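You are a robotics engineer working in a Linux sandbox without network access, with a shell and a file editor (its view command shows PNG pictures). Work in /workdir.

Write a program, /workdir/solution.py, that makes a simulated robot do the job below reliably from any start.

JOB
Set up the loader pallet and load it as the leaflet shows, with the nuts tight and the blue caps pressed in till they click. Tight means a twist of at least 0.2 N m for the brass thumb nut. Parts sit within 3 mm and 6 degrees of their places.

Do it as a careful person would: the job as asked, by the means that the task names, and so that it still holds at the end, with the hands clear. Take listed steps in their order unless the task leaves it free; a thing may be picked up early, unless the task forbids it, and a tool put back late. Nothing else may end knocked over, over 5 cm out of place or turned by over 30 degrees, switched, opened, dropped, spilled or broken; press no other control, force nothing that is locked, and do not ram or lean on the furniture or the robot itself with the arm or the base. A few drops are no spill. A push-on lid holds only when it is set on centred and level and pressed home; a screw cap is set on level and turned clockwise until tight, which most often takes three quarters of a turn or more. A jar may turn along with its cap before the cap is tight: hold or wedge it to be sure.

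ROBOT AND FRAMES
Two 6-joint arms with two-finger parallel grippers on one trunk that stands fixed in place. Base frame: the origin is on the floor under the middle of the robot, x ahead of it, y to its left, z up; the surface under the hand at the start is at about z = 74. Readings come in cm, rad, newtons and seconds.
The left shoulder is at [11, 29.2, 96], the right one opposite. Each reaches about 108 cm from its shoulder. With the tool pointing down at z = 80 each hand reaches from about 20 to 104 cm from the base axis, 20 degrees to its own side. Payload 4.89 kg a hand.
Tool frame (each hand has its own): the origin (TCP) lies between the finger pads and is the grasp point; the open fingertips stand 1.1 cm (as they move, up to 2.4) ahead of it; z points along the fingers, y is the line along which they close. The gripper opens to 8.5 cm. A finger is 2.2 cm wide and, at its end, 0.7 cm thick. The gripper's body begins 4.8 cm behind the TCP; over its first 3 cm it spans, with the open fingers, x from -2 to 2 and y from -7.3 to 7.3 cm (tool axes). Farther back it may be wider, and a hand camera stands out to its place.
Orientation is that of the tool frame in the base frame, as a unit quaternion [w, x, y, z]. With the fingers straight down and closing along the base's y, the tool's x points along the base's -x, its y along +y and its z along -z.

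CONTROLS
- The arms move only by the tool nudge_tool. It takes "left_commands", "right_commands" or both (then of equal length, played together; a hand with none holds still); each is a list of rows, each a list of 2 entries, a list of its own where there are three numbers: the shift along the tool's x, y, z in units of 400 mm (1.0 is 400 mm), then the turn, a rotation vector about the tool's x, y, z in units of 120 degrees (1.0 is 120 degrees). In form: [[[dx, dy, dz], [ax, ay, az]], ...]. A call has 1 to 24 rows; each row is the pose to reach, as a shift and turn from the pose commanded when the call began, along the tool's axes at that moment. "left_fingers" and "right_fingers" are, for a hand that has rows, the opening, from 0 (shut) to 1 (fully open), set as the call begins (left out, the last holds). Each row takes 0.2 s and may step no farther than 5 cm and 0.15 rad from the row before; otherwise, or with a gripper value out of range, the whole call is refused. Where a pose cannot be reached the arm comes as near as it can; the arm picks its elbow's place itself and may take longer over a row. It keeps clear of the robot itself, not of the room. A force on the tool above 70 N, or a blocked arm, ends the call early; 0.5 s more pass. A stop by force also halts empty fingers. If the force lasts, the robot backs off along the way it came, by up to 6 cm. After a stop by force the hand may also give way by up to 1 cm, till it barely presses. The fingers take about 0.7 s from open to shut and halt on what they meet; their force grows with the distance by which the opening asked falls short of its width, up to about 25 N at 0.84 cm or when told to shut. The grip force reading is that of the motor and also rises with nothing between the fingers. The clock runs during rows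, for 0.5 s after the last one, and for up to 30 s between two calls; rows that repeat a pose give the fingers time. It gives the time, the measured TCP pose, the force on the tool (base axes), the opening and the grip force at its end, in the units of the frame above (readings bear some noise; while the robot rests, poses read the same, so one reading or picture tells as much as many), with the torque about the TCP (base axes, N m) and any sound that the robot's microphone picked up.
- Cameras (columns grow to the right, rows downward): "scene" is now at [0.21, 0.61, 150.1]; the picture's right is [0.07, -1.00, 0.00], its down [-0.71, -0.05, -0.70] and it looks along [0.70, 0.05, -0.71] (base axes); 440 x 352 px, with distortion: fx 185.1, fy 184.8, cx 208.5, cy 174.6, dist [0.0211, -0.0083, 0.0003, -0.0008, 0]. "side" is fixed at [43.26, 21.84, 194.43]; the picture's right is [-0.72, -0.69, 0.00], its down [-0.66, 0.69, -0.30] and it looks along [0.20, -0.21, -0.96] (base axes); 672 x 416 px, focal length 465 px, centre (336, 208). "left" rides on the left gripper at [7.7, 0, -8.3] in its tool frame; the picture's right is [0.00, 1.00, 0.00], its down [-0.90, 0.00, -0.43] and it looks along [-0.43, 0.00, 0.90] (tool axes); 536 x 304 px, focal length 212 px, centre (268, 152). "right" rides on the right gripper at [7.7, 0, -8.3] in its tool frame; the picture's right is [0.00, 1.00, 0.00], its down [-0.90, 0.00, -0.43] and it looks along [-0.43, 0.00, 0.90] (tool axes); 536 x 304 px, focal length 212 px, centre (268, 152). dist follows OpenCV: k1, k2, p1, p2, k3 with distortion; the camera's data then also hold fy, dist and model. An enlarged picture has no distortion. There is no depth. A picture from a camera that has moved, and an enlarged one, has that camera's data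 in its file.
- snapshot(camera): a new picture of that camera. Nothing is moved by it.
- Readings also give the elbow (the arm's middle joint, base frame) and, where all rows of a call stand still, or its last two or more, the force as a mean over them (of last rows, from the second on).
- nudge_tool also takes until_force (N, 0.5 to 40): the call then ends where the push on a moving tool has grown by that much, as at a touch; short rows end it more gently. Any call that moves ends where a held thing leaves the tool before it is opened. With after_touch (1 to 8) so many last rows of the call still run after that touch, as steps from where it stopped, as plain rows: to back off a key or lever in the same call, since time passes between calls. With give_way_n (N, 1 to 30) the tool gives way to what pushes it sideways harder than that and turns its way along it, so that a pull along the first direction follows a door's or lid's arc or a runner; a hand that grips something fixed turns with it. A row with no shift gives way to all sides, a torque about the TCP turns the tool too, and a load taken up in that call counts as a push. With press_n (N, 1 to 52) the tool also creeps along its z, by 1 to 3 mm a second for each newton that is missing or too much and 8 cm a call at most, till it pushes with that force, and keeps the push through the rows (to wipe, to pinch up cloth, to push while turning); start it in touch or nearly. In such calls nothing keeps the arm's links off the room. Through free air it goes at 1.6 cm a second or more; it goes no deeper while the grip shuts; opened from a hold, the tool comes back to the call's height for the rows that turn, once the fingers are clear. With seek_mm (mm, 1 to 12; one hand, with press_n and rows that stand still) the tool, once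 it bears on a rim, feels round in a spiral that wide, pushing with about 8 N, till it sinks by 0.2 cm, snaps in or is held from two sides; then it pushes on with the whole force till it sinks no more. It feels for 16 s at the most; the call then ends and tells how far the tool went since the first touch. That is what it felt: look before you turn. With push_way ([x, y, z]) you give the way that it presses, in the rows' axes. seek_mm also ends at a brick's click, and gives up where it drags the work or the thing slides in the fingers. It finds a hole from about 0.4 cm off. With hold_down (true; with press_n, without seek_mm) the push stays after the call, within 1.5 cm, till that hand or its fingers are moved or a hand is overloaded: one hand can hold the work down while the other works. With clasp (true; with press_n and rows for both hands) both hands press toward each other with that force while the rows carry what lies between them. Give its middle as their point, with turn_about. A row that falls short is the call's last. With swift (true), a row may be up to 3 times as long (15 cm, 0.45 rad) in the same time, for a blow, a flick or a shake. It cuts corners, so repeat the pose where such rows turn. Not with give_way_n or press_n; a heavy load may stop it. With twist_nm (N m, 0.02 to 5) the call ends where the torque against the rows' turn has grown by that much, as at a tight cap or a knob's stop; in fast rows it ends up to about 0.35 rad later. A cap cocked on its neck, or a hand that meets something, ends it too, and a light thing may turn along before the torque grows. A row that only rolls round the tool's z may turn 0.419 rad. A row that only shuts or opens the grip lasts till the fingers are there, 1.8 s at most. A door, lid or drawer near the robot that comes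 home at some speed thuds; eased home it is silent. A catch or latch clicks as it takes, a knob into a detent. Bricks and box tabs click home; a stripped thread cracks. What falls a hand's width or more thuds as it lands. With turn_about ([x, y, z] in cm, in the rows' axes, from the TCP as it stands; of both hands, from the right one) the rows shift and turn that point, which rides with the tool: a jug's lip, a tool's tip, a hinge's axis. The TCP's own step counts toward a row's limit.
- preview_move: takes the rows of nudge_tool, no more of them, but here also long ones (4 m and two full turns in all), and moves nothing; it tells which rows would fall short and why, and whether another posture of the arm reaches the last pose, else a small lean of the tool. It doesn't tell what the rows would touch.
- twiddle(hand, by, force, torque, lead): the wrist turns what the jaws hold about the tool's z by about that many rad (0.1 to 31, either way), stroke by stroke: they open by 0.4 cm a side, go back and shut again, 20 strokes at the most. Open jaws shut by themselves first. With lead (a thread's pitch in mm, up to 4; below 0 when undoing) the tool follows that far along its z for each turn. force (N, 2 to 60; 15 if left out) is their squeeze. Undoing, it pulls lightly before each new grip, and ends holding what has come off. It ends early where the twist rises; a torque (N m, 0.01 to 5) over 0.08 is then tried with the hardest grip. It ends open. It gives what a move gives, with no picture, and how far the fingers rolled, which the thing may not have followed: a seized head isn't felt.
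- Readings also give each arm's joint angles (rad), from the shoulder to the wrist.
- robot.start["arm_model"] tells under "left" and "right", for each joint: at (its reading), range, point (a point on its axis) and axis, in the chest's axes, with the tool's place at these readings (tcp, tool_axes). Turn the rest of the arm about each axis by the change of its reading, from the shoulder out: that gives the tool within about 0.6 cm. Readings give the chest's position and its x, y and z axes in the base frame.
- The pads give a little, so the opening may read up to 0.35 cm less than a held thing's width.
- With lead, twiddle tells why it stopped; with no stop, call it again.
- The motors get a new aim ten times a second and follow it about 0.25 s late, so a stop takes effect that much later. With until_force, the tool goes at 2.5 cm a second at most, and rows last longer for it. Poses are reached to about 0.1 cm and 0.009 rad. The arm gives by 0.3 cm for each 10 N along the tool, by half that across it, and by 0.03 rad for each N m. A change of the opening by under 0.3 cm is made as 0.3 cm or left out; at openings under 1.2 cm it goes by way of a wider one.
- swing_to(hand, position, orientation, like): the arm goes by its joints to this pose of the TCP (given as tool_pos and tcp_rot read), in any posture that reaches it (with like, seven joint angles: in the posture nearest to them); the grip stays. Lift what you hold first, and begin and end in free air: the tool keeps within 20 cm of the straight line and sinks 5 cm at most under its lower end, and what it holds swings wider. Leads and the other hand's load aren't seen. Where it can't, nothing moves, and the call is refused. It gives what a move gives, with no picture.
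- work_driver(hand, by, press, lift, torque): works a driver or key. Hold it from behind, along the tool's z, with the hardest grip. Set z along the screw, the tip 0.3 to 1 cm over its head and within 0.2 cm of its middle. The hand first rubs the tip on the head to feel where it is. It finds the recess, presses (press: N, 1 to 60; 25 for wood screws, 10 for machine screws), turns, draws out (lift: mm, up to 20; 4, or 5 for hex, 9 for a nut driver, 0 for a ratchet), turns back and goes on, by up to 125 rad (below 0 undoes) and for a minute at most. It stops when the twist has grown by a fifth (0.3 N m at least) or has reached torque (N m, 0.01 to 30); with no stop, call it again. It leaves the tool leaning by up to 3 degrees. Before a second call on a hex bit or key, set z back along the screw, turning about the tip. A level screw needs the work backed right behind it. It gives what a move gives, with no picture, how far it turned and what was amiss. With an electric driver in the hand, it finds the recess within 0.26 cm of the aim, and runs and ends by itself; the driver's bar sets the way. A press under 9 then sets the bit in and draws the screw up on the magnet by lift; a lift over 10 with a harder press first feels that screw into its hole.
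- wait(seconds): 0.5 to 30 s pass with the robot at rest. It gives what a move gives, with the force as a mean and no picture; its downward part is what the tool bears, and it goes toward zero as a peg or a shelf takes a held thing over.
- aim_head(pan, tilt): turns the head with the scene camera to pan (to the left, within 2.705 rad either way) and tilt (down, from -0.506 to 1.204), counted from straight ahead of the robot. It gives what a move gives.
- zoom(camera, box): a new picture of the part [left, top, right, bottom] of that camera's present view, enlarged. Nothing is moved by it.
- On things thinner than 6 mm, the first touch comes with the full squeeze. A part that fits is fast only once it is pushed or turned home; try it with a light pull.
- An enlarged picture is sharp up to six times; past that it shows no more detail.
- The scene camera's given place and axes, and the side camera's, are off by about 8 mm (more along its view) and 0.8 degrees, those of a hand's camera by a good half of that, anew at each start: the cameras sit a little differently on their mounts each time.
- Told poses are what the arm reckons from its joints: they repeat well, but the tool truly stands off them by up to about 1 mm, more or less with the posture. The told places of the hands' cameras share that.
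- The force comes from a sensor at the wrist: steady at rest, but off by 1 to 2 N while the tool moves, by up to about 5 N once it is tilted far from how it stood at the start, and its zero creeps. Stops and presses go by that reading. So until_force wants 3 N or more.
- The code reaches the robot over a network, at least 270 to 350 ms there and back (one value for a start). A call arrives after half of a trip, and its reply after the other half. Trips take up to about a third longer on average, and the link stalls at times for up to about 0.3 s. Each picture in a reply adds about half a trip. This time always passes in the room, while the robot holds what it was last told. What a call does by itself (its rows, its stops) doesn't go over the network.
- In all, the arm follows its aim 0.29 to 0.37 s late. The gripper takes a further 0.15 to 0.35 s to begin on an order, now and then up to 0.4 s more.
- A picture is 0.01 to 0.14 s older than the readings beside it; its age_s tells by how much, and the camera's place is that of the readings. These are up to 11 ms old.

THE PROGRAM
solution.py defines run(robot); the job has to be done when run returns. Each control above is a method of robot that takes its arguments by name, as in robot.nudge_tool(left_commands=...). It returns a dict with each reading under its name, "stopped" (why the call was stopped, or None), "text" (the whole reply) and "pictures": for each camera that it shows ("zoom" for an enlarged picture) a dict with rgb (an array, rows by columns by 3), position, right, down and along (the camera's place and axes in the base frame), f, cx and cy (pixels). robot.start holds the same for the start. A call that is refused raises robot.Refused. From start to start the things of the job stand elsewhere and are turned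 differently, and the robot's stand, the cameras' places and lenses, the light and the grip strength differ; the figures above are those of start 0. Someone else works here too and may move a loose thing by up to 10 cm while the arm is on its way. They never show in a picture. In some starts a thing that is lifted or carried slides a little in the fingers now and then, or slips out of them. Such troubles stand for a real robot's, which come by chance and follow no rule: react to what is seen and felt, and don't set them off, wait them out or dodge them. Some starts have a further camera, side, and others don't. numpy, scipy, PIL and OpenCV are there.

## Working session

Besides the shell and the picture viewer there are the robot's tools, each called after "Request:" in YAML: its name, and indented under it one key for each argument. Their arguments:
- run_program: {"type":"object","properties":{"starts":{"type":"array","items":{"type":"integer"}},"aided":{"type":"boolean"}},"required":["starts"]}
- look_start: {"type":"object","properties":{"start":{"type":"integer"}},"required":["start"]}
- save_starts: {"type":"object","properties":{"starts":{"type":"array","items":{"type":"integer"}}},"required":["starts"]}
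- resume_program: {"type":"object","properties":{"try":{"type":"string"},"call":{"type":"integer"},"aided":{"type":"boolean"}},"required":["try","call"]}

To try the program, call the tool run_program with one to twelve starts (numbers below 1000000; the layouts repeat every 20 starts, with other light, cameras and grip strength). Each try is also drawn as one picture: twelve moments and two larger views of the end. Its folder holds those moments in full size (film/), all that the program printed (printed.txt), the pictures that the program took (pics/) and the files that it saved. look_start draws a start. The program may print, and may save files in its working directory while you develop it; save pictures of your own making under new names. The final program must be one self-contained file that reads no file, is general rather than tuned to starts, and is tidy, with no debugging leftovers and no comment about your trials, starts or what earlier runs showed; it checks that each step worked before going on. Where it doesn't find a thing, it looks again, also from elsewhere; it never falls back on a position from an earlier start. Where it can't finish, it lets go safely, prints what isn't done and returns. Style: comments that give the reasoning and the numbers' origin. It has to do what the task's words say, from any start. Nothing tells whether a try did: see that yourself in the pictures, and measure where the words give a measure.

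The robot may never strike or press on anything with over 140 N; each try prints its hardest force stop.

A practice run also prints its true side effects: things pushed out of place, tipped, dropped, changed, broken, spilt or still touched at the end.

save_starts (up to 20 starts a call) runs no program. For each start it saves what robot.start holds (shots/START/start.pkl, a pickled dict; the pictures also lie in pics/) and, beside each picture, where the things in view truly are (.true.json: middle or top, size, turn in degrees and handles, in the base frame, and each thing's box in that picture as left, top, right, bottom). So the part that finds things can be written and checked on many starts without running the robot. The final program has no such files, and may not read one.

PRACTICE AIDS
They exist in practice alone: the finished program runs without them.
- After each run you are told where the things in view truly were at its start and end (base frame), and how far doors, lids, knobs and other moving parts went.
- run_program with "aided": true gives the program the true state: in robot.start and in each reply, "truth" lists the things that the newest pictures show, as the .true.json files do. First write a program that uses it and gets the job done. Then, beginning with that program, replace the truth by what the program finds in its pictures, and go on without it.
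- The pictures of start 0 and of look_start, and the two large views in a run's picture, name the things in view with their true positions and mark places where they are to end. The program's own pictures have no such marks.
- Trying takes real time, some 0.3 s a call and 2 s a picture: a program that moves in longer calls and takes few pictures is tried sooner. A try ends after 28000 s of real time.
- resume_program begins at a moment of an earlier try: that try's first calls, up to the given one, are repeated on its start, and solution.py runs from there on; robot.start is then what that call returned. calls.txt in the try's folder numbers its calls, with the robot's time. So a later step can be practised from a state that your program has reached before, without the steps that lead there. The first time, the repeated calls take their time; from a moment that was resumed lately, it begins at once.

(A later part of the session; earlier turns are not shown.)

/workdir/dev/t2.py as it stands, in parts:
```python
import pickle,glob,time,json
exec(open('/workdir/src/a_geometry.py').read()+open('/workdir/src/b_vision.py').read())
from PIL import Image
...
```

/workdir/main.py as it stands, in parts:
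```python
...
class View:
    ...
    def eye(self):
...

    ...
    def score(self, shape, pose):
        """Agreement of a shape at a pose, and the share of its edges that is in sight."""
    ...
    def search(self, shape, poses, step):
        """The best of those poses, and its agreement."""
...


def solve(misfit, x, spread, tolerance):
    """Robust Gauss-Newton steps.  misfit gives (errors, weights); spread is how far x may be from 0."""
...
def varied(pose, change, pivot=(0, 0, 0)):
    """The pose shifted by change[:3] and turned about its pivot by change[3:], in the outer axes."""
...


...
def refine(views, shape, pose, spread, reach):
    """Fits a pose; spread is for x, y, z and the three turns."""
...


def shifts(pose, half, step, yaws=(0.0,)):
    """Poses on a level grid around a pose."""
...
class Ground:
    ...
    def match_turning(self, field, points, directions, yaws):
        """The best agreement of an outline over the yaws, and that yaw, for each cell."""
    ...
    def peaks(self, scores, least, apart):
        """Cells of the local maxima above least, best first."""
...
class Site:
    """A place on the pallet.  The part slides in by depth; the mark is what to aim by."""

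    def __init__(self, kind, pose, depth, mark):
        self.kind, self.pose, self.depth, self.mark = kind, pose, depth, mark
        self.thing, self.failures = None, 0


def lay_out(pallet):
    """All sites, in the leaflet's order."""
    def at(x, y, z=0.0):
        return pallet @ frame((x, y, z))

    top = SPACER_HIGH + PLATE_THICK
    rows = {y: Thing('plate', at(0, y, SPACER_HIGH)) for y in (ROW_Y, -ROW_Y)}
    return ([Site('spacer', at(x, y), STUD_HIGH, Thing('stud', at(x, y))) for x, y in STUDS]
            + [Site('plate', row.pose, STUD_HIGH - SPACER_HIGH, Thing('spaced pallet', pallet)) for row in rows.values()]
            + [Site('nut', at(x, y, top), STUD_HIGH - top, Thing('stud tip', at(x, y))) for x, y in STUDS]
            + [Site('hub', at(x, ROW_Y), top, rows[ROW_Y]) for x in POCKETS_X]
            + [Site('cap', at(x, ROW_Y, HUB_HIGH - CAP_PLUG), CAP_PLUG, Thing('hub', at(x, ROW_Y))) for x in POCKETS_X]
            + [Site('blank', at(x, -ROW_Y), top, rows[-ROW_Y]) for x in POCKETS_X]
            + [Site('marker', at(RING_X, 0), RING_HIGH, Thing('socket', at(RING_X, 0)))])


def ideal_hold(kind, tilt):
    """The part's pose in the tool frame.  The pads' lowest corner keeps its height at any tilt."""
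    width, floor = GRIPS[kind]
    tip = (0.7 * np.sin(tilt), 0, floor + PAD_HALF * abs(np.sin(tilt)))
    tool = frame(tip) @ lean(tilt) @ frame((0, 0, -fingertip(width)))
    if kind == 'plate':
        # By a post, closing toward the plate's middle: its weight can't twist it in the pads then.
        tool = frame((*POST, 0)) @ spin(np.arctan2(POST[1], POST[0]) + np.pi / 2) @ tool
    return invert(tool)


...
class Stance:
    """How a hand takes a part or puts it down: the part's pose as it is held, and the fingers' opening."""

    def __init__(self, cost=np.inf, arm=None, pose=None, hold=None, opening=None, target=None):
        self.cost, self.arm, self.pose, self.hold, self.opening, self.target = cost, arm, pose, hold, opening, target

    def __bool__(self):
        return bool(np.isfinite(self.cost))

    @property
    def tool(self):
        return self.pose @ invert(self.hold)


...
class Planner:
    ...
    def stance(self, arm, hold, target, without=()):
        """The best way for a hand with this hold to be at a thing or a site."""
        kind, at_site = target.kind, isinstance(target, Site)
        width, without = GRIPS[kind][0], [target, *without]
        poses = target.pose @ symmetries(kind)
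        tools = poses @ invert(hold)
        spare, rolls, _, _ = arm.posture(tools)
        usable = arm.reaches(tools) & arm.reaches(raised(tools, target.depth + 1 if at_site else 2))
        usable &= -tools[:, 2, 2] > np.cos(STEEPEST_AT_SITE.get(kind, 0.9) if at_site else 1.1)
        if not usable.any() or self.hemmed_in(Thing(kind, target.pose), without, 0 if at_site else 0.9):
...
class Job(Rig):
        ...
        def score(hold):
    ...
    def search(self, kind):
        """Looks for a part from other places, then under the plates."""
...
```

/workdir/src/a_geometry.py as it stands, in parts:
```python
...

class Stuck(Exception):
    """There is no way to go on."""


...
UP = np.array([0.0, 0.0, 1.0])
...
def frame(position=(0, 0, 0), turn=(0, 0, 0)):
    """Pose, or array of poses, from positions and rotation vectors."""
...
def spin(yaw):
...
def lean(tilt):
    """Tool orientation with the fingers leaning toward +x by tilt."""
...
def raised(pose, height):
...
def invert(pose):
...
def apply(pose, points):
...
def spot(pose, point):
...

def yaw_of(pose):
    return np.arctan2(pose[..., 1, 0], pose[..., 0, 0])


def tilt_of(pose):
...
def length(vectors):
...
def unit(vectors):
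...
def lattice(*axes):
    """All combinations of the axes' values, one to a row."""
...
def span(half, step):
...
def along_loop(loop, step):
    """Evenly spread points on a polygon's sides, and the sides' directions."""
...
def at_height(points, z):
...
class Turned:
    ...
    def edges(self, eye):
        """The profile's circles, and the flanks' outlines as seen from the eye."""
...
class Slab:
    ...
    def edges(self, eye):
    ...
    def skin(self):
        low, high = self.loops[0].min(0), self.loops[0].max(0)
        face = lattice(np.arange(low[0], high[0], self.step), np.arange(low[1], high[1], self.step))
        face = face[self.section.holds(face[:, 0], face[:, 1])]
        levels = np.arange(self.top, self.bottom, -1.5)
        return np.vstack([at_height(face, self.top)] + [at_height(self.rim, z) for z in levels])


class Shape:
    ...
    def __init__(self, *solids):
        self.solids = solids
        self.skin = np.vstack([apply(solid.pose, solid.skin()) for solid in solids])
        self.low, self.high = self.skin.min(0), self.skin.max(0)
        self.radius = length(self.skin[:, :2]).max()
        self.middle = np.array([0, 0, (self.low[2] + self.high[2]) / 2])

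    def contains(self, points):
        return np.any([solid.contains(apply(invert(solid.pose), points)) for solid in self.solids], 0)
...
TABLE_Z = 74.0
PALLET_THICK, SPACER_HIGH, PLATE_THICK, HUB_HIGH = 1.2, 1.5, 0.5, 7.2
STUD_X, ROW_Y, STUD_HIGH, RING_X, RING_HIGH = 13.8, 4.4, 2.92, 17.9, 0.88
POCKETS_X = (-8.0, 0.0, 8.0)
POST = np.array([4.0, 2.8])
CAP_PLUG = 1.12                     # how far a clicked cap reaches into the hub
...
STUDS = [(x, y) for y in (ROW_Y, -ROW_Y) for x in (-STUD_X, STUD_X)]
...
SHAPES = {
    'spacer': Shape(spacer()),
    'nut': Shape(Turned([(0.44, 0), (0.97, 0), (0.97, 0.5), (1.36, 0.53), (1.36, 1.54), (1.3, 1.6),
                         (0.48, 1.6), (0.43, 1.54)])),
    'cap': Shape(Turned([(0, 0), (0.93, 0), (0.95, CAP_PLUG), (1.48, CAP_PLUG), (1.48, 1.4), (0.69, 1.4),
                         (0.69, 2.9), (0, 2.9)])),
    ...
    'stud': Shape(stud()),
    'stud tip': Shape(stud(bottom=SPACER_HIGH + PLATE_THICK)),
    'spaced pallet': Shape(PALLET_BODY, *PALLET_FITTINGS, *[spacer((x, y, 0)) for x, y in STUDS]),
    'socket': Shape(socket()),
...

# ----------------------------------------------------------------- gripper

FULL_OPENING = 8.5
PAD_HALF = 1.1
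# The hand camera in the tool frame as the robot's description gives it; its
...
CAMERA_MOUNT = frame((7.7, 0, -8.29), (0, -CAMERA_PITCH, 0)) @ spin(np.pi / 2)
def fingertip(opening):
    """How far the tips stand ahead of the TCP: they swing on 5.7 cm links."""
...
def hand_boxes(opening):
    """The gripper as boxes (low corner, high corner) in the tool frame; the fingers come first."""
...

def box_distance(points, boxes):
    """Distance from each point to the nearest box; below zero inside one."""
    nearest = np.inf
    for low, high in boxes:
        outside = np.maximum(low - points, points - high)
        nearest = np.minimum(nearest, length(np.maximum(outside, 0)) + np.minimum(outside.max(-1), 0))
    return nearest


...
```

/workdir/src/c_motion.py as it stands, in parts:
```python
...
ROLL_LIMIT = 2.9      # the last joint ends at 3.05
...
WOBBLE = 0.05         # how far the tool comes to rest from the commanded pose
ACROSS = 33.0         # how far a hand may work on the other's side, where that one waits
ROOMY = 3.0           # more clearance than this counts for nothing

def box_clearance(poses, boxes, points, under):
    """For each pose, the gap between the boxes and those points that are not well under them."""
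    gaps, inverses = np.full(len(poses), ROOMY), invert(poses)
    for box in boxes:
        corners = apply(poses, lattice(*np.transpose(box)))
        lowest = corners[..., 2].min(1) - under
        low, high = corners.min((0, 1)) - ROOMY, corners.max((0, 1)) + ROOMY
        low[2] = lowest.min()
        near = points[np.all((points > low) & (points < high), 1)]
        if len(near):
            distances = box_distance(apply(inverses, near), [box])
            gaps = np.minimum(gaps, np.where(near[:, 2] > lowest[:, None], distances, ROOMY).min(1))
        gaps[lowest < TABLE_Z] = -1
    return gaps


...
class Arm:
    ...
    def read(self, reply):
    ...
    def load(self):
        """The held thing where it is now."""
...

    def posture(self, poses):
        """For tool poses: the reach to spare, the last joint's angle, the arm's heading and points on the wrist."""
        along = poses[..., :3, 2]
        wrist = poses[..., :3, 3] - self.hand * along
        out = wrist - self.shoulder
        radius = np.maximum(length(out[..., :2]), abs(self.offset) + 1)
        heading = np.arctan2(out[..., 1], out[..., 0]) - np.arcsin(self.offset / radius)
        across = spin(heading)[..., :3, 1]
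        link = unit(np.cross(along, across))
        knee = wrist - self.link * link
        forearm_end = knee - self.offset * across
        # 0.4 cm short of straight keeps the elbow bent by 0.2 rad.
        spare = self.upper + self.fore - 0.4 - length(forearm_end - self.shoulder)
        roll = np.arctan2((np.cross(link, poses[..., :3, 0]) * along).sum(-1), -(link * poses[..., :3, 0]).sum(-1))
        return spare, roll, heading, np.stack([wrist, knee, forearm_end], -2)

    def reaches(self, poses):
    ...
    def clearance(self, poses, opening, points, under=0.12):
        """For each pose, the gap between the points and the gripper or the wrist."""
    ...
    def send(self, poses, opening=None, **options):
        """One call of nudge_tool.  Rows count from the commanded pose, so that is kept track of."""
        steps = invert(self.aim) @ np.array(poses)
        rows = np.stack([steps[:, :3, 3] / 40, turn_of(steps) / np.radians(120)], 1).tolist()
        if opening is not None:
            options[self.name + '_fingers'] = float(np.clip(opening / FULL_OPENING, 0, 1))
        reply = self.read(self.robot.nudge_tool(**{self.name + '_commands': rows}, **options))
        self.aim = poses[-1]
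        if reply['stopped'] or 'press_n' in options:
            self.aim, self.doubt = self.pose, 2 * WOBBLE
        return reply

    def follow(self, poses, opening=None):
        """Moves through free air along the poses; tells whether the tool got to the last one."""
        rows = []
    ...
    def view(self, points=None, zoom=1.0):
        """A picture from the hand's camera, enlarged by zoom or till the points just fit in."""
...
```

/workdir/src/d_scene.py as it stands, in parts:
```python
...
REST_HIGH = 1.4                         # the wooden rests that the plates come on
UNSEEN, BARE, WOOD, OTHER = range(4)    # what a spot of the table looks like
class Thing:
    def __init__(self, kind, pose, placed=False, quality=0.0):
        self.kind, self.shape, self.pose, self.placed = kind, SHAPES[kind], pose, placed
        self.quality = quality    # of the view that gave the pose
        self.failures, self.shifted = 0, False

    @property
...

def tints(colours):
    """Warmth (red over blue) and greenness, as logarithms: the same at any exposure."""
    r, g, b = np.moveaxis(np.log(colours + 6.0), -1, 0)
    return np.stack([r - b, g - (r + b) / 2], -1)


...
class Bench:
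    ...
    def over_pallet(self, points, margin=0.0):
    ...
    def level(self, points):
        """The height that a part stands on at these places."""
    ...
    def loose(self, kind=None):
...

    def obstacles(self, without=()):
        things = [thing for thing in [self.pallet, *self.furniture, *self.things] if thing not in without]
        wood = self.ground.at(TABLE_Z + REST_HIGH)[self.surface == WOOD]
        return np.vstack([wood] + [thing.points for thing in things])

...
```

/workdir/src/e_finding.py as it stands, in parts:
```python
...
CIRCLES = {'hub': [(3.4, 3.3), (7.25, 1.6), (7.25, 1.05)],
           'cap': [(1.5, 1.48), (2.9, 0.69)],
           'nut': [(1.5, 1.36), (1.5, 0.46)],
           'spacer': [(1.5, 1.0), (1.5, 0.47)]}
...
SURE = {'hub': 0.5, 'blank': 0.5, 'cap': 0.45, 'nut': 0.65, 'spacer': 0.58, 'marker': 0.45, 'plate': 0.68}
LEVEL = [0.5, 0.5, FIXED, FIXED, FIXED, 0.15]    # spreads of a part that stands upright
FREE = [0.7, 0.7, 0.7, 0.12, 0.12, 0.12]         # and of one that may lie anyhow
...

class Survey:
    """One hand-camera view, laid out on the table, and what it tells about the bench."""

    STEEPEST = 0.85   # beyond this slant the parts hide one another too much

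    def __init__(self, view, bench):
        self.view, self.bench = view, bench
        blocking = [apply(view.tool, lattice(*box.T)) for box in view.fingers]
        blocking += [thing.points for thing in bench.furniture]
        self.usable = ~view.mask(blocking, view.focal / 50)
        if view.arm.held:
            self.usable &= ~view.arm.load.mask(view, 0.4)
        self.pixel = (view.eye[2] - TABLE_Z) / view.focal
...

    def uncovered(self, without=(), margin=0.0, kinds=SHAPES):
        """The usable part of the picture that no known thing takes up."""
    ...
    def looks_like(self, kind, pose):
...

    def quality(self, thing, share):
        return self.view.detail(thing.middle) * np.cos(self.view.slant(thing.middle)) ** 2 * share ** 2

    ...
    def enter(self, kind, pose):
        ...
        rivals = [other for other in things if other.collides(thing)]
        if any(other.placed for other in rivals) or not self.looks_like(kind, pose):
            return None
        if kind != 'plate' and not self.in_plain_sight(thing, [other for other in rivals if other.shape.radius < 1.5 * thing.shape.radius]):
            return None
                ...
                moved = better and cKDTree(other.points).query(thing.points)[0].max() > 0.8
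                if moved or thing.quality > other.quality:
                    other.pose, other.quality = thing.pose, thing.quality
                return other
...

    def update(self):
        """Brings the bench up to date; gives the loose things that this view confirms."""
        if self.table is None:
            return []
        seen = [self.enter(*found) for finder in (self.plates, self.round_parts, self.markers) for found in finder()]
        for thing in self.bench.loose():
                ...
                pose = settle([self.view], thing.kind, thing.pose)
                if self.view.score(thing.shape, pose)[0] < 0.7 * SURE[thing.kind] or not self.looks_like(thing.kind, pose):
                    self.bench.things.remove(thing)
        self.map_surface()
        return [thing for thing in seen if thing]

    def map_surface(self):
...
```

```bash
cd /workdir; cat > /tmp/p1.py <<'E'
import re
def sub(f, a, b, n=1):
    p='/workdir/src/'+f; s=open(p).read()
    assert s.count(a)>=1, (f,a[:60])
    assert n!=1 or s.count(a)==1, (f,a[:60],s.count(a))
    open(p,'w').write(s.replace(a,b))
E
cat > /tmp/p2.py <<'E'
exec(open('/tmp/p1.py').read())
A='a_geometry.py'
sub(A,'''class Stuck(Exception):''','''class Lost(Trouble):
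    """A part is no longer where it was known to be."""

    def __init__(self, thing, how):
        super().__init__(f'a {thing.kind} {how}')
        self.thing = thing


class Stuck(Exception):''')
sub(A,'''        levels = np.arange(self.top, self.bottom, -1.5)
''','''        levels = np.linspace(self.top, self.bottom, int((self.top - self.bottom) / 1.4) + 1)
''')
sub(A,'''        self.middle = np.array([0, 0, (self.low[2] + self.high[2]) / 2])
''','''        self.middle = np.array([0, 0, (self.low[2] + self.high[2]) / 2])
        self.size = max(self.radius, self.high[2] - self.middle[2])
''')
sub(A,'''

# ----------------------------------------------------------------- gripper
''','''COUNTS = {'spacer': 4, 'plate': 2, 'nut': 4, 'hub': 3, 'cap': 3, 'blank': 3, 'marker': 1}
# A spacer is the same both ways up, and the marker can't stand on its flag.
MOST_TILT = {'spacer': np.pi / 2, 'marker': 1.85}


def attitudes(kind):
    """The ways in which a part may lie with its middle at the origin, each with the yaws that it may have."""
    rolls = span(0.5, 0.5) if kind == 'marker' else [0.0]   # the flag lies flat, or an edge of it touches
    for tilt, roll in itertools.product(np.arange(0, MOST_TILT.get(kind, np.pi) + 0.01, np.pi / 12), rolls):
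        count = 24 if kind == 'marker' else max(1, int(round(24 * np.sin(tilt))))
        pose = frame(turn=(0, tilt, 0)) @ spin(np.pi / 2 + roll) @ frame(-SHAPES[kind].middle)
        yield pose, np.arange(count) * 2 * np.pi / count


# ----------------------------------------------------------------- gripper
''')
sub(A,'''def box_distance(points, boxes):''','''def corners_of(boxes):
    return np.vstack([lattice(*np.transpose(box)) for box in boxes])


def box_distance(points, boxes):''')
sub(A,'''def yaw_of(pose):''','''def angle_between(poses, other):
    return np.arccos(np.clip(((poses[..., :3, :3] * other[:3, :3]).sum((-1, -2)) - 1) / 2, -1, 1))


def yaw_of(pose):''')
C='c_motion.py'
sub(C,'''apply(poses, lattice(*np.transpose(box)))''','''apply(poses, corners_of([box]))''')
sub(C,'''ROOMY = 3.0 ''','''SHUT = 0.15           # an opening under this holds nothing: the thinnest grip is 0.4
ROOMY = 3.0 ''')
sub(C,'''            self.aim, self.doubt = self.pose, 2 * WOBBLE
        return reply
''','''            self.aim, self.doubt = self.pose, 2 * WOBBLE
        if self.held and self.opening < SHUT:
            raise Lost(self.release(), 'has left the fingers')
        return reply
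''')
sub(C,'''    def posture(self, poses):''','''    def release(self):
        """Counts the held thing as held no more, and gives it."""
        thing, thing.pose, self.held = self.held, self.load.pose, None
        return thing

    def posture(self, poses):''')
D='d_scene.py'
sub(D,'''        self.failures, self.shifted = 0, False
''','''        self.failures = 0         # tries to put it down since it was picked up
        self.shifted = False      # whether it has been set aside
''')
sub(D,'''def tints(colours):''','''def is_fallen(thing):
    return thing.kind != 'plate' and tilt_of(thing.pose) > 0.45


def obstruction(points, target, eyes):
    """For each eye, how far its line of sight to the target falls short of 1.5 cm from the points."""
    lines = target + np.linspace(0.15, 1, 15)[:, None] * (eyes[:, None] - target)
    return np.maximum(1.5 - cKDTree(points).query(lines)[0].min(1), 0)


def tints(colours):''')
sub(D,'''    def obstacles(self, without=()):''','''    def lacks(self, kind):
        return sum(thing.kind == kind for thing in self.things) < COUNTS[kind]

    def stands_plainly(self, thing):
        """Whether a part stands upright on the table or the pallet."""
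        return tilt_of(thing.pose) < 0.05 and abs(thing.pose[2, 3] - self.level(thing.middle)) < 0.3

    def obstacles(self, without=()):''')
F='e_finding.py'
sub(F,'''class Survey:''','''def crossing(eyes, points):
    """Where the lines from the eyes through the points meet; near those points if they hardly cross."""
    rays = unit(points - eyes)
    weights = 1.005 * np.eye(3) - rays[:, :, None] * rays[:, None]
    return np.linalg.solve(weights.sum(0), np.einsum('vij,vj->i', weights, points))


def identify(views, kind, point):
    """How a part lies whose middle is near the point, and how well the views agree with that."""
    shape, eyes, found = SHAPES[kind], np.array([view.eye for view in views]), []
    step = 0.11 * shape.size
    for attitude, yaws in attitudes(kind):
        # The height is not known yet, so each view places the part by itself.
        turns = spin(yaws) @ attitude
        tries = [[view.search(shape, shifts(frame(point) @ turn, 1.7, step), step) for view in views] for turn in turns]
        best = np.argmax([sum(score for _, score in each) for each in tries])
        middle = crossing(eyes, np.array([spot(pose, shape.middle) for pose, _ in tries[best]]))
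        pose = refine(views, shape, frame(middle) @ turns[best], FREE, 2.5 * step)
        found.append((pose, np.mean([view.score(shape, pose)[0] for view in views])))
    return max(found, key=lambda pair: pair[1])


def bedded(kind, pose, level):
    """The pose, set square on the level where it is about so."""
    shape, axis = SHAPES[kind], pose[:3, 2]
    if abs(axis[2]) > np.cos(0.15):
        pose = varied(pose, np.r_[0, 0, 0, np.cross(axis, np.sign(axis[2]) * UP)], shape.middle)
    gap = apply(pose, shape.skin)[:, 2].min() - level
    return raised(pose, -gap) if abs(gap) < 0.45 else pose


class Survey:''')
sub(F,'''apply(view.tool, lattice(*box.T))''','''apply(view.tool, corners_of([box]))''')
sub(F,'''    def quality(self, thing, share):''','''    def strays(self, kind):
        """Points where an unknown part may lie in any attitude, the likeliest first."""
        if self.table is None:
            return
        shape = SHAPES[kind]
        ground = self.ground(0.08 * shape.size)
        z = self.bench.level(ground.points) + shape.radius
        field = ground.field(self.view, z, ground.step, self.uncovered(margin=0.1, kinds=CIRCLES.keys() | {'blank', 'marker'}))
        poses, matches = [], []
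        for pose, yaws in attitudes(kind):
            points, directions = shape.edges(spot(invert(pose), 30 * UP))
            poses.append(pose)
            matches.append(ground.match_turning(field, apply(pose, points)[:, :2], unit(directions @ pose[:2, :3].T), yaws))
        scores, yaws = np.swapaxes(matches, 0, 1)
        for cell in ground.peaks(scores.max(0), STRAY, shape.size):
            best, middle = scores.argmax(0)[cell], np.r_[ground.points[cell], z[cell]]
            if self.looks_like(kind, frame(middle, yaws[best][cell] * UP) @ poses[best]):
                yield middle, scores[best][cell]

    def quality(self, thing, share):''')
sub(F,'''LEVEL = [''','''STRAY = 0.3
LEVEL = [''')
sub(F,'''        if any(other.placed for other in rivals) or not self.looks_like(kind, pose):
            return None
''','''        used_up = sum(other.placed and other.kind == kind for other in things) == COUNTS[kind]
        if used_up or any(other.placed for other in rivals) or not self.looks_like(kind, pose):
            return None
''')
sub(F,'''                if moved or thing.quality > other.quality:
''','''                # Only a close look tells how a fallen part lies; this one may not undo that.
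                if moved or thing.quality > other.quality and (kind == 'plate' or self.bench.stands_plainly(other)):
''')
sub(F,'''        """Brings the bench up to date; gives the loose things that this view confirms."""
        if self.table is None:
            return []
''','''        """Brings the bench up to date."""
        if self.table is None:
            return
''')
sub(F,'''                if self.view.score(thing.shape, pose)[0] < 0.7 * SURE[thing.kind] or not self.looks_like(thing.kind, pose):
''','''                least = 0.25 if is_fallen(thing) else 0.7 * SURE[thing.kind]
                if self.view.score(thing.shape, pose)[0] < least or not self.looks_like(thing.kind, pose):
''')
sub(F,'''        self.map_surface()
        return [thing for thing in seen if thing]
''','''        self.map_surface()
''')
E
python3 /tmp/p2.py
cat > src/f_planning.py <<'E'


# ---------------------------------------------------------------- planning

# The width between the pads, and how low the fingertips go over the part's underside.
GRIPS = {'spacer': (2.0, 0.3), 'nut': (2.7, 0.45), 'cap': (1.4, 1.55), 'hub': (3.2, 4.5), 'blank': (3.3, 4.6),
         'marker': (0.4, 3.4), 'plate': (1.2, 0.85)}
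# A fallen part is taken across its widest round: that one's width and its height on the part.
BANDS = {'spacer': (2.0, 0.75), 'nut': (2.7, 1.05), 'cap': (2.95, 1.26), 'hub': (6.6, 2.95), 'blank': (6.7, 3.05),
         'marker': (2.4, 0.8)}
# A leaning tool reaches farther and gets by the leaflet; upright is best.
TILTS = np.radians([0, 11, -11, 22, -22, 34, -34, 45, -45])
STEEPEST_AT_SITE = {'nut': 0.15, 'cap': 0.4, 'plate': 0.4}
MOST_LEAN = 0.97      # beyond this the gripper's housing comes too near the table
FIRST_STROKE = 3.2    # the turn that a nut gets on its stud before it is let go
LEAST_GAP = 0.2


class Site:
    """A place on the pallet.  The part slides in by depth; the mark is what to aim by."""

    def __init__(self, kind, pose, depth, mark):
        self.kind, self.pose, self.depth, self.mark = kind, pose, depth, mark
        self.thing, self.fault = None, None

    def seats(self, pose):
        """Whether a part at this pose sits here.  The limits allow for the camera's errors."""
        ends = np.outer([-1, 1], (STUD_X, 0, 0)) if self.kind == 'plate' else [(0, 0, 0)]
        errors = invert(self.pose) @ pose @ symmetries(self.kind)
        turns = angle_between(errors, np.eye(4)) if self.kind == 'marker' else tilt_of(errors)
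        return np.any((length(apply(errors, ends) - ends).max(1) < 0.45) & (turns < 0.1))


def lay_out(pallet):
    """All sites, in the leaflet's order."""
    def at(x, y, z=0.0):
        return pallet @ frame((x, y, z))

    top = SPACER_HIGH + PLATE_THICK
    rows = {y: Thing('plate', at(0, y, SPACER_HIGH)) for y in (ROW_Y, -ROW_Y)}
    return ([Site('spacer', at(x, y), STUD_HIGH, Thing('stud', at(x, y))) for x, y in STUDS]
            + [Site('plate', row.pose, STUD_HIGH - SPACER_HIGH, Thing('spaced pallet', pallet)) for row in rows.values()]
            + [Site('nut', at(x, y, top), STUD_HIGH - top, Thing('stud tip', at(x, y))) for x, y in STUDS]
            + [Site('hub', at(x, ROW_Y), top, rows[ROW_Y]) for x in POCKETS_X]
            + [Site('cap', at(x, ROW_Y, HUB_HIGH - CAP_PLUG), CAP_PLUG, Thing('hub', at(x, ROW_Y))) for x in POCKETS_X]
            + [Site('blank', at(x, -ROW_Y), top, rows[-ROW_Y]) for x in POCKETS_X]
            + [Site('marker', at(RING_X, 0), RING_HIGH, Thing('socket', at(RING_X, 0)))])


def symmetries(kind):
    return spin(np.arange(0, 2 * np.pi - 0.01, np.pi if kind in ('plate', 'marker') else np.pi / 12))


def ideal_hold(kind, tilt):
    """An upright part's pose in the tool frame.  The pads' lowest corner keeps its height at any tilt."""
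    width, floor = GRIPS[kind]
    tip = (0.7 * np.sin(tilt), 0, floor + PAD_HALF * abs(np.sin(tilt)))
    tool = frame(tip) @ lean(tilt) @ frame((0, 0, -fingertip(width)))
    if kind == 'plate':
        # By a post, closing toward the plate's middle: its weight can't twist it in the pads then.
        tool = frame((*POST, 0)) @ spin(np.arctan2(POST[1], POST[0]) + np.pi / 2) @ tool
    return invert(tool)


def lean_of(tools):
    return np.pi - tilt_of(tools)


def keeps_above(tool, width, level):
    """Whether the fingertips stay 0.2 cm above a level, and the gripper's body 1.1 cm."""
    boxes = hand_boxes(width)
    fingers, body = (apply(tool, corners_of(part))[:, 2].min() - level for part in (boxes[:6], boxes[6:]))
    return fingers > 0.2 and body > 1.1 and lean_of(tool) < MOST_LEAN


def releases(kind, hold, width, present):
    """The attitudes in which a held part can be let go on the level 0, the most upright first.

    A part falls upright from well inside the tilt at which it would tip over (28 degrees
    for the marker, 45 for a nut).  Else it is laid on its side, or as it is at present.
    """
    shape, across = SHAPES[kind], invert(hold)[:3, 1]
    tilts = [0.17, 0.35] + [0.5] * (kind in ('spacer', 'nut')) + [1.15, 1.57, 1.83]
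    turns = [0] + [sign * tilt for tilt in tilts * (kind != 'plate') for sign in (1, -1)]
    for pose in [*frame(turn=np.outer(turns, across)), present]:
        pose = frame(-spot(pose, shape.middle)) @ pose
        pose = raised(pose, shape.low[2] - apply(pose, shape.skin)[:, 2].min())
        if keeps_above(pose @ invert(hold), width, 0):
            yield pose


def band_holds(thing):
    """The holds for a fallen part as (effort, hold, width), the best first.

    The fingers close level and lean toward the part's top; leaning the other way then stands it up.
    A ring that has rolled against something may have to be taken by its faces instead.
    """
    shape, axis, points = thing.shape, thing.pose[:3, 2], thing.points
    rolls = thing.kind in ('spacer', 'nut') and abs(axis[2]) < 0.25
    holds = []
    for quarter, tilt in itertools.product(range(0, 4, 1 if rolls else 2), span(MOST_LEAN, 0.12)):
        width, height = (shape.high[2], shape.middle[2]) if quarter % 2 else BANDS[thing.kind]
        aim = frame(spot(thing.pose, (0, 0, height))) @ spin(np.arctan2(axis[1], axis[0]) + quarter * np.pi / 2)
        for depth in (0.8, 0.5, 0.3, 0.15):   # of the fingertips past that round's middle
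            tool = aim @ lean(tilt) @ frame((0, 0, depth - fingertip(width)))
            hold, own = invert(tool) @ thing.pose, apply(invert(tool), points)
            if keeps_above(tool, width, points[:, 2].min()) and box_distance(own, hand_boxes(width + 0.3)).min() > 0.05:
                end = next(releases(thing.kind, hold, width, thing.pose))
                leans = abs(tilt) + lean_of(end @ invert(hold))
                holds.append((tilt_of(end) + 2 * (tilt_of(end) > 0.6) + leans / 2 + 0.2 / depth, hold, width))
    return sorted(holds, key=lambda found: found[0])


class Stance:
    """How a hand takes a part or puts it down: the part's pose as it is held, and the fingers' opening."""

    def __init__(self, cost=np.inf, arm=None, hold=None, width=None, target=None, pose=None, opening=None):
        self.cost, self.arm, self.hold, self.width = cost, arm, hold, width
        self.target, self.pose, self.opening = target, pose, opening

    def __bool__(self):
        return bool(np.isfinite(self.cost))

    @property
    def tool(self):
        return self.pose @ invert(self.hold)


def cheapest(stances):
    return min(stances, key=lambda stance: stance.cost, default=Stance())


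class Planner:
    def __init__(self, bench, arms):
        self.bench, self.arms = bench, arms
        self.failed = []    # tool poses at which something went wrong

    def hemmed_in(self, target, without):
        """Whether things are in the way of a part that goes straight down to a site, or up from the table."""
        shape = SHAPES[target.kind]
        if isinstance(target, Site):
            # A plate needs the gap beneath it clear as well.
            others, skin, start = self.bench.loose(), shape.skin, -SPACER_HIGH * (target.kind == 'plate')
        else:
            # The part is shrunk, since a neighbour that only touches it doesn't hold it down.
            skin = shape.middle + (shape.skin - shape.middle) * (1 - 1.1 / (shape.high - shape.low))
            others, start = self.bench.things, 0.9
        others = [other.points for other in others if other not in without]
        column = np.vstack([apply(target.pose, skin) + height * UP for height in np.arange(start, 7, 0.6)])
        return bool(others) and cKDTree(np.vstack(others)).query(column, distance_upper_bound=0.32)[0].min() < 1

    def stance(self, arm, hold, width, target, without=()):
        """The best way for a hand with this hold to be at a thing or a site."""
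        kind, at_site, without = target.kind, isinstance(target, Site), [target, *without]
        depth = target.depth if at_site else 0
        poses = target.pose @ symmetries(kind)
        tools = poses @ invert(hold)
        usable = arm.reaches(tools) & arm.reaches(raised(tools, depth + 1 if at_site else 2))
        usable &= lean_of(tools) < (STEEPEST_AT_SITE.get(kind, 0.9) if at_site else 1.1)
        usable &= (np.abs(tools[:, 2, 1]) < 0.15) | (kind == 'plate')    # the fingers close level
        if not usable.any() or self.hemmed_in(target, without):
            return Stance()
        poses, tools = poses[usable], tools[usable]
        spare, rolls, _, _ = arm.posture(tools)
        points = self.bench.obstacles(without)
        points = points[length(points[:, :2] - target.pose[:2, 3]) < 45]
        closed = np.minimum(*(arm.clearance(raised(tools, h), width, points) for h in (0, 3)))
        # The camera should see the place, the wrist shouldn't turn for nothing, and a second try should differ.
        top = spot(target.pose, SHAPES[kind].middle) + (SHAPES[kind].middle[2] + depth) * UP
        costs = 0.6 * obstruction(points, top, (raised(tools, 7) @ CAMERA_MOUNT)[:, :3, 3])
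        costs += 0.03 * np.abs(rolls - arm.posture(arm.aim)[1])
        costs += 0.1 * np.maximum(1 - spare, 0) + 0.01 * max(0, -arm.side * target.pose[1, 3])
        for tool in self.failed:
            costs += 0.4 * (length(tools[:, :3, 3] - tool[:3, 3]) < 3) * (angle_between(tools, tool) < 0.4)
        stances = []
        for play in (0.9, 0.5):
            opening = width + 2 * play
            gaps = np.minimum(closed, arm.clearance(tools, opening, points))
            if at_site and kind == 'nut':
                # The hand spins all the way round there, clockwise, which lowers the last joint's angle.
                gaps = np.where(rolls > FIRST_STROKE - ROLL_LIMIT + 0.1, gaps.min(), -1)
            total = np.where(gaps > LEAST_GAP, costs + 2 * np.maximum(0.9 - gaps, 0) + (0.9 - play), np.inf)
            stances.append(Stance(total.min(), arm, hold, width, target, poses[total.argmin()], opening))
        return cheapest(stances)

    def likewise(self, stance, target, without=()):
        """The same hand with the same hold at another target."""
        return self.stance(stance.arm, stance.hold, stance.width, target, without)

    def loaded(self, arm, target):
        """A hand with what it holds at a target."""
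        return self.stance(arm, arm.hold, arm.opening, target)

    def stances(self, targets, tilt, without=()):
        """For a tilt, all the ways in which a hand can be at one of the upright targets, best first."""
        found = [self.stance(arm, ideal_hold(target.kind, tilt), GRIPS[target.kind][0], target, without)
                 for target, arm in itertools.product(targets, self.arms) if not is_fallen(target)]
        return sorted(filter(None, found), key=lambda stance: stance.cost)

    def righting(self, thing, holds, without=()):
        """The best way to take a fallen part by one of the holds."""
        best = Stance()
        for (effort, hold, width), arm in itertools.product(holds, self.arms):
            if effort > best.cost:
                break
            take = self.stance(arm, hold, width, thing, without)
            take.cost += effort
            best = cheapest([best, take])
        return best

    def first(self, targets, without=()):
        """A way to be at one of the targets, with the least tilt."""
        for tilt in TILTS:
            for stance in self.stances(targets, tilt, without):
                return stance
        return cheapest(self.righting(thing, band_holds(thing), without) for thing in targets if is_fallen(thing))

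    def direct(self, things, sites):
        """The best way to take one of the things so that the same hand can bring it to one of the sites."""
        best, best_cost = Stance(), np.inf
        for tilt in TILTS:
            leaning = 3 * abs(tilt)
            if best_cost < 2 * abs(tilt) + 0.2 or abs(tilt) > STEEPEST_AT_SITE.get(sites[0].kind, 1):
                break
            for take in self.stances(things, tilt):
                if take.cost + leaning < best_cost:
                    cost = take.cost + leaning + min(self.likewise(take, site, [take.target]).cost for site in sites)
                    if cost < best_cost:
                        best, best_cost = take, cost
        return best

    def free_spots(self, thing, attitude, near):
        """Yields the thing as it would lie in that attitude on free spots, the roomy and near ones first.

        Small parts want bare table.  A plate may also lie on the pallet or a rest, as at the start.
        """
        bench, ground, kind = self.bench, self.bench.ground, thing.kind
        on_pallet = bench.over_pallet(ground.points, 1.6)
        surface = ndimage.median_filter(bench.surface, 3)
        taken = (surface != BARE) | on_pallet
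        heights = np.select([bench.over_pallet(ground.points), surface == WOOD], [PALLET_THICK, REST_HIGH], 0)
        if kind == 'plate':
            taken &= ~on_pallet & ~ndimage.binary_dilation(surface == WOOD, iterations=4)
        # The thing's old place counts as taken, as something may lie beneath it.
        fittings = bench.pallet.points[bench.pallet.points[:, 2] > bench.pallet.pose[2, 3] + 0.3]
        taken[ground.cells(np.vstack([fittings] + [t.points for t in [thing, *bench.things, *bench.furniture]]))] = True
        room = ndimage.distance_transform_edt(np.pad(~taken, 1))[1:-1, 1:-1] * ground.step

        places = at_height(ground.points[::3, ::3][room[::3, ::3] > 3], TABLE_Z)
        tilted = tilt_of(attitude) > 0.05
        yaws = np.arange(18 if tilted or kind in ('plate', 'marker') else 1) * (1 + tilted) * np.pi / 18
        poses = (frame(places)[:, None] @ spin(yaws)).reshape(-1, 4, 4)
        hull = cv2.convexHull(apply(attitude, thing.shape.skin)[:, :2].astype(np.float32))
        outline = along_loop(cv2.approxPolyDP(hull, 0.2, True)[:, 0], 1.5)[0]
        cells = ground.cells(apply(poses, at_height(outline, 0)))
        gaps = room[cells].min(1)
        merits = np.minimum(gaps, 5) - 0.04 * length(poses[:, :2, 3] - near[:2]) - 2 * heights[cells].std(1)
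        order = np.argsort(-merits)[gaps[np.argsort(-merits)] > 1.0]
        # The best ones lie close together, so the rest are thinned out to get round the table.
        for index in np.r_[order[:300], order[300::11][:700]]:
            yield Thing(kind, raised(poses[index] @ attitude, heights[cells[0][index], cells[1][index]].max()))

    def resting_place(self, arm, sites):
        """How to set the held part down, if possible so that it can go on from there: to its site, or upright."""
        thing = arm.held
        put = self.first([site for site in sites if site.kind == thing.kind])
        for attitude in releases(thing.kind, arm.hold, arm.opening, arm.load.pose):
            holds = band_holds(Thing(thing.kind, attitude)) if tilt_of(attitude) > 0.6 else []
            fallback = Stance()
            for place in self.free_spots(thing, attitude, (put.pose if put else thing.pose)[:3, 3]):
                stance = self.loaded(arm, place)
                if stance.cost < 1.5:
                    fallback = fallback or stance
                    if holds:
                        can_go_on = self.righting(place, holds[:8]).cost < holds[0][0] + 1
                    else:
                        upright = frame((*place.pose[:2, 3], place.points[:, 2].min() - place.shape.low[2]), yaw_of(place.pose) * UP)
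                        can_go_on = not put or self.likewise(put, Thing(thing.kind, upright)).cost < 1.5
                    if can_go_on:
                        return stance
            if fallback:
                return fallback
        return self.loaded(arm, thing)    # back to where it came from

    def culprit(self, targets, spared=()):
        """A way to take a loose thing that is in the way of one of the targets, or of such a thing."""
        for target in targets:
            tree = cKDTree(Thing(target.kind, target.pose).points)
            others = [other for other in self.bench.loose() if other not in (target, *spared)]
            others = sorted(others, key=lambda other: tree.query(other.points)[0].min())[:7]
            if not self.first([target], others):
                continue
            for other in others[::-1]:    # the farthest first: which ones may stay?
                if self.first([target], [rest for rest in others if rest is not other]):
                    others.remove(other)
            take = self.first(others) or self.culprit(others, [target, *spared])
            if take:
                return take
        return Stance()
E
```

```text
(no output)
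```

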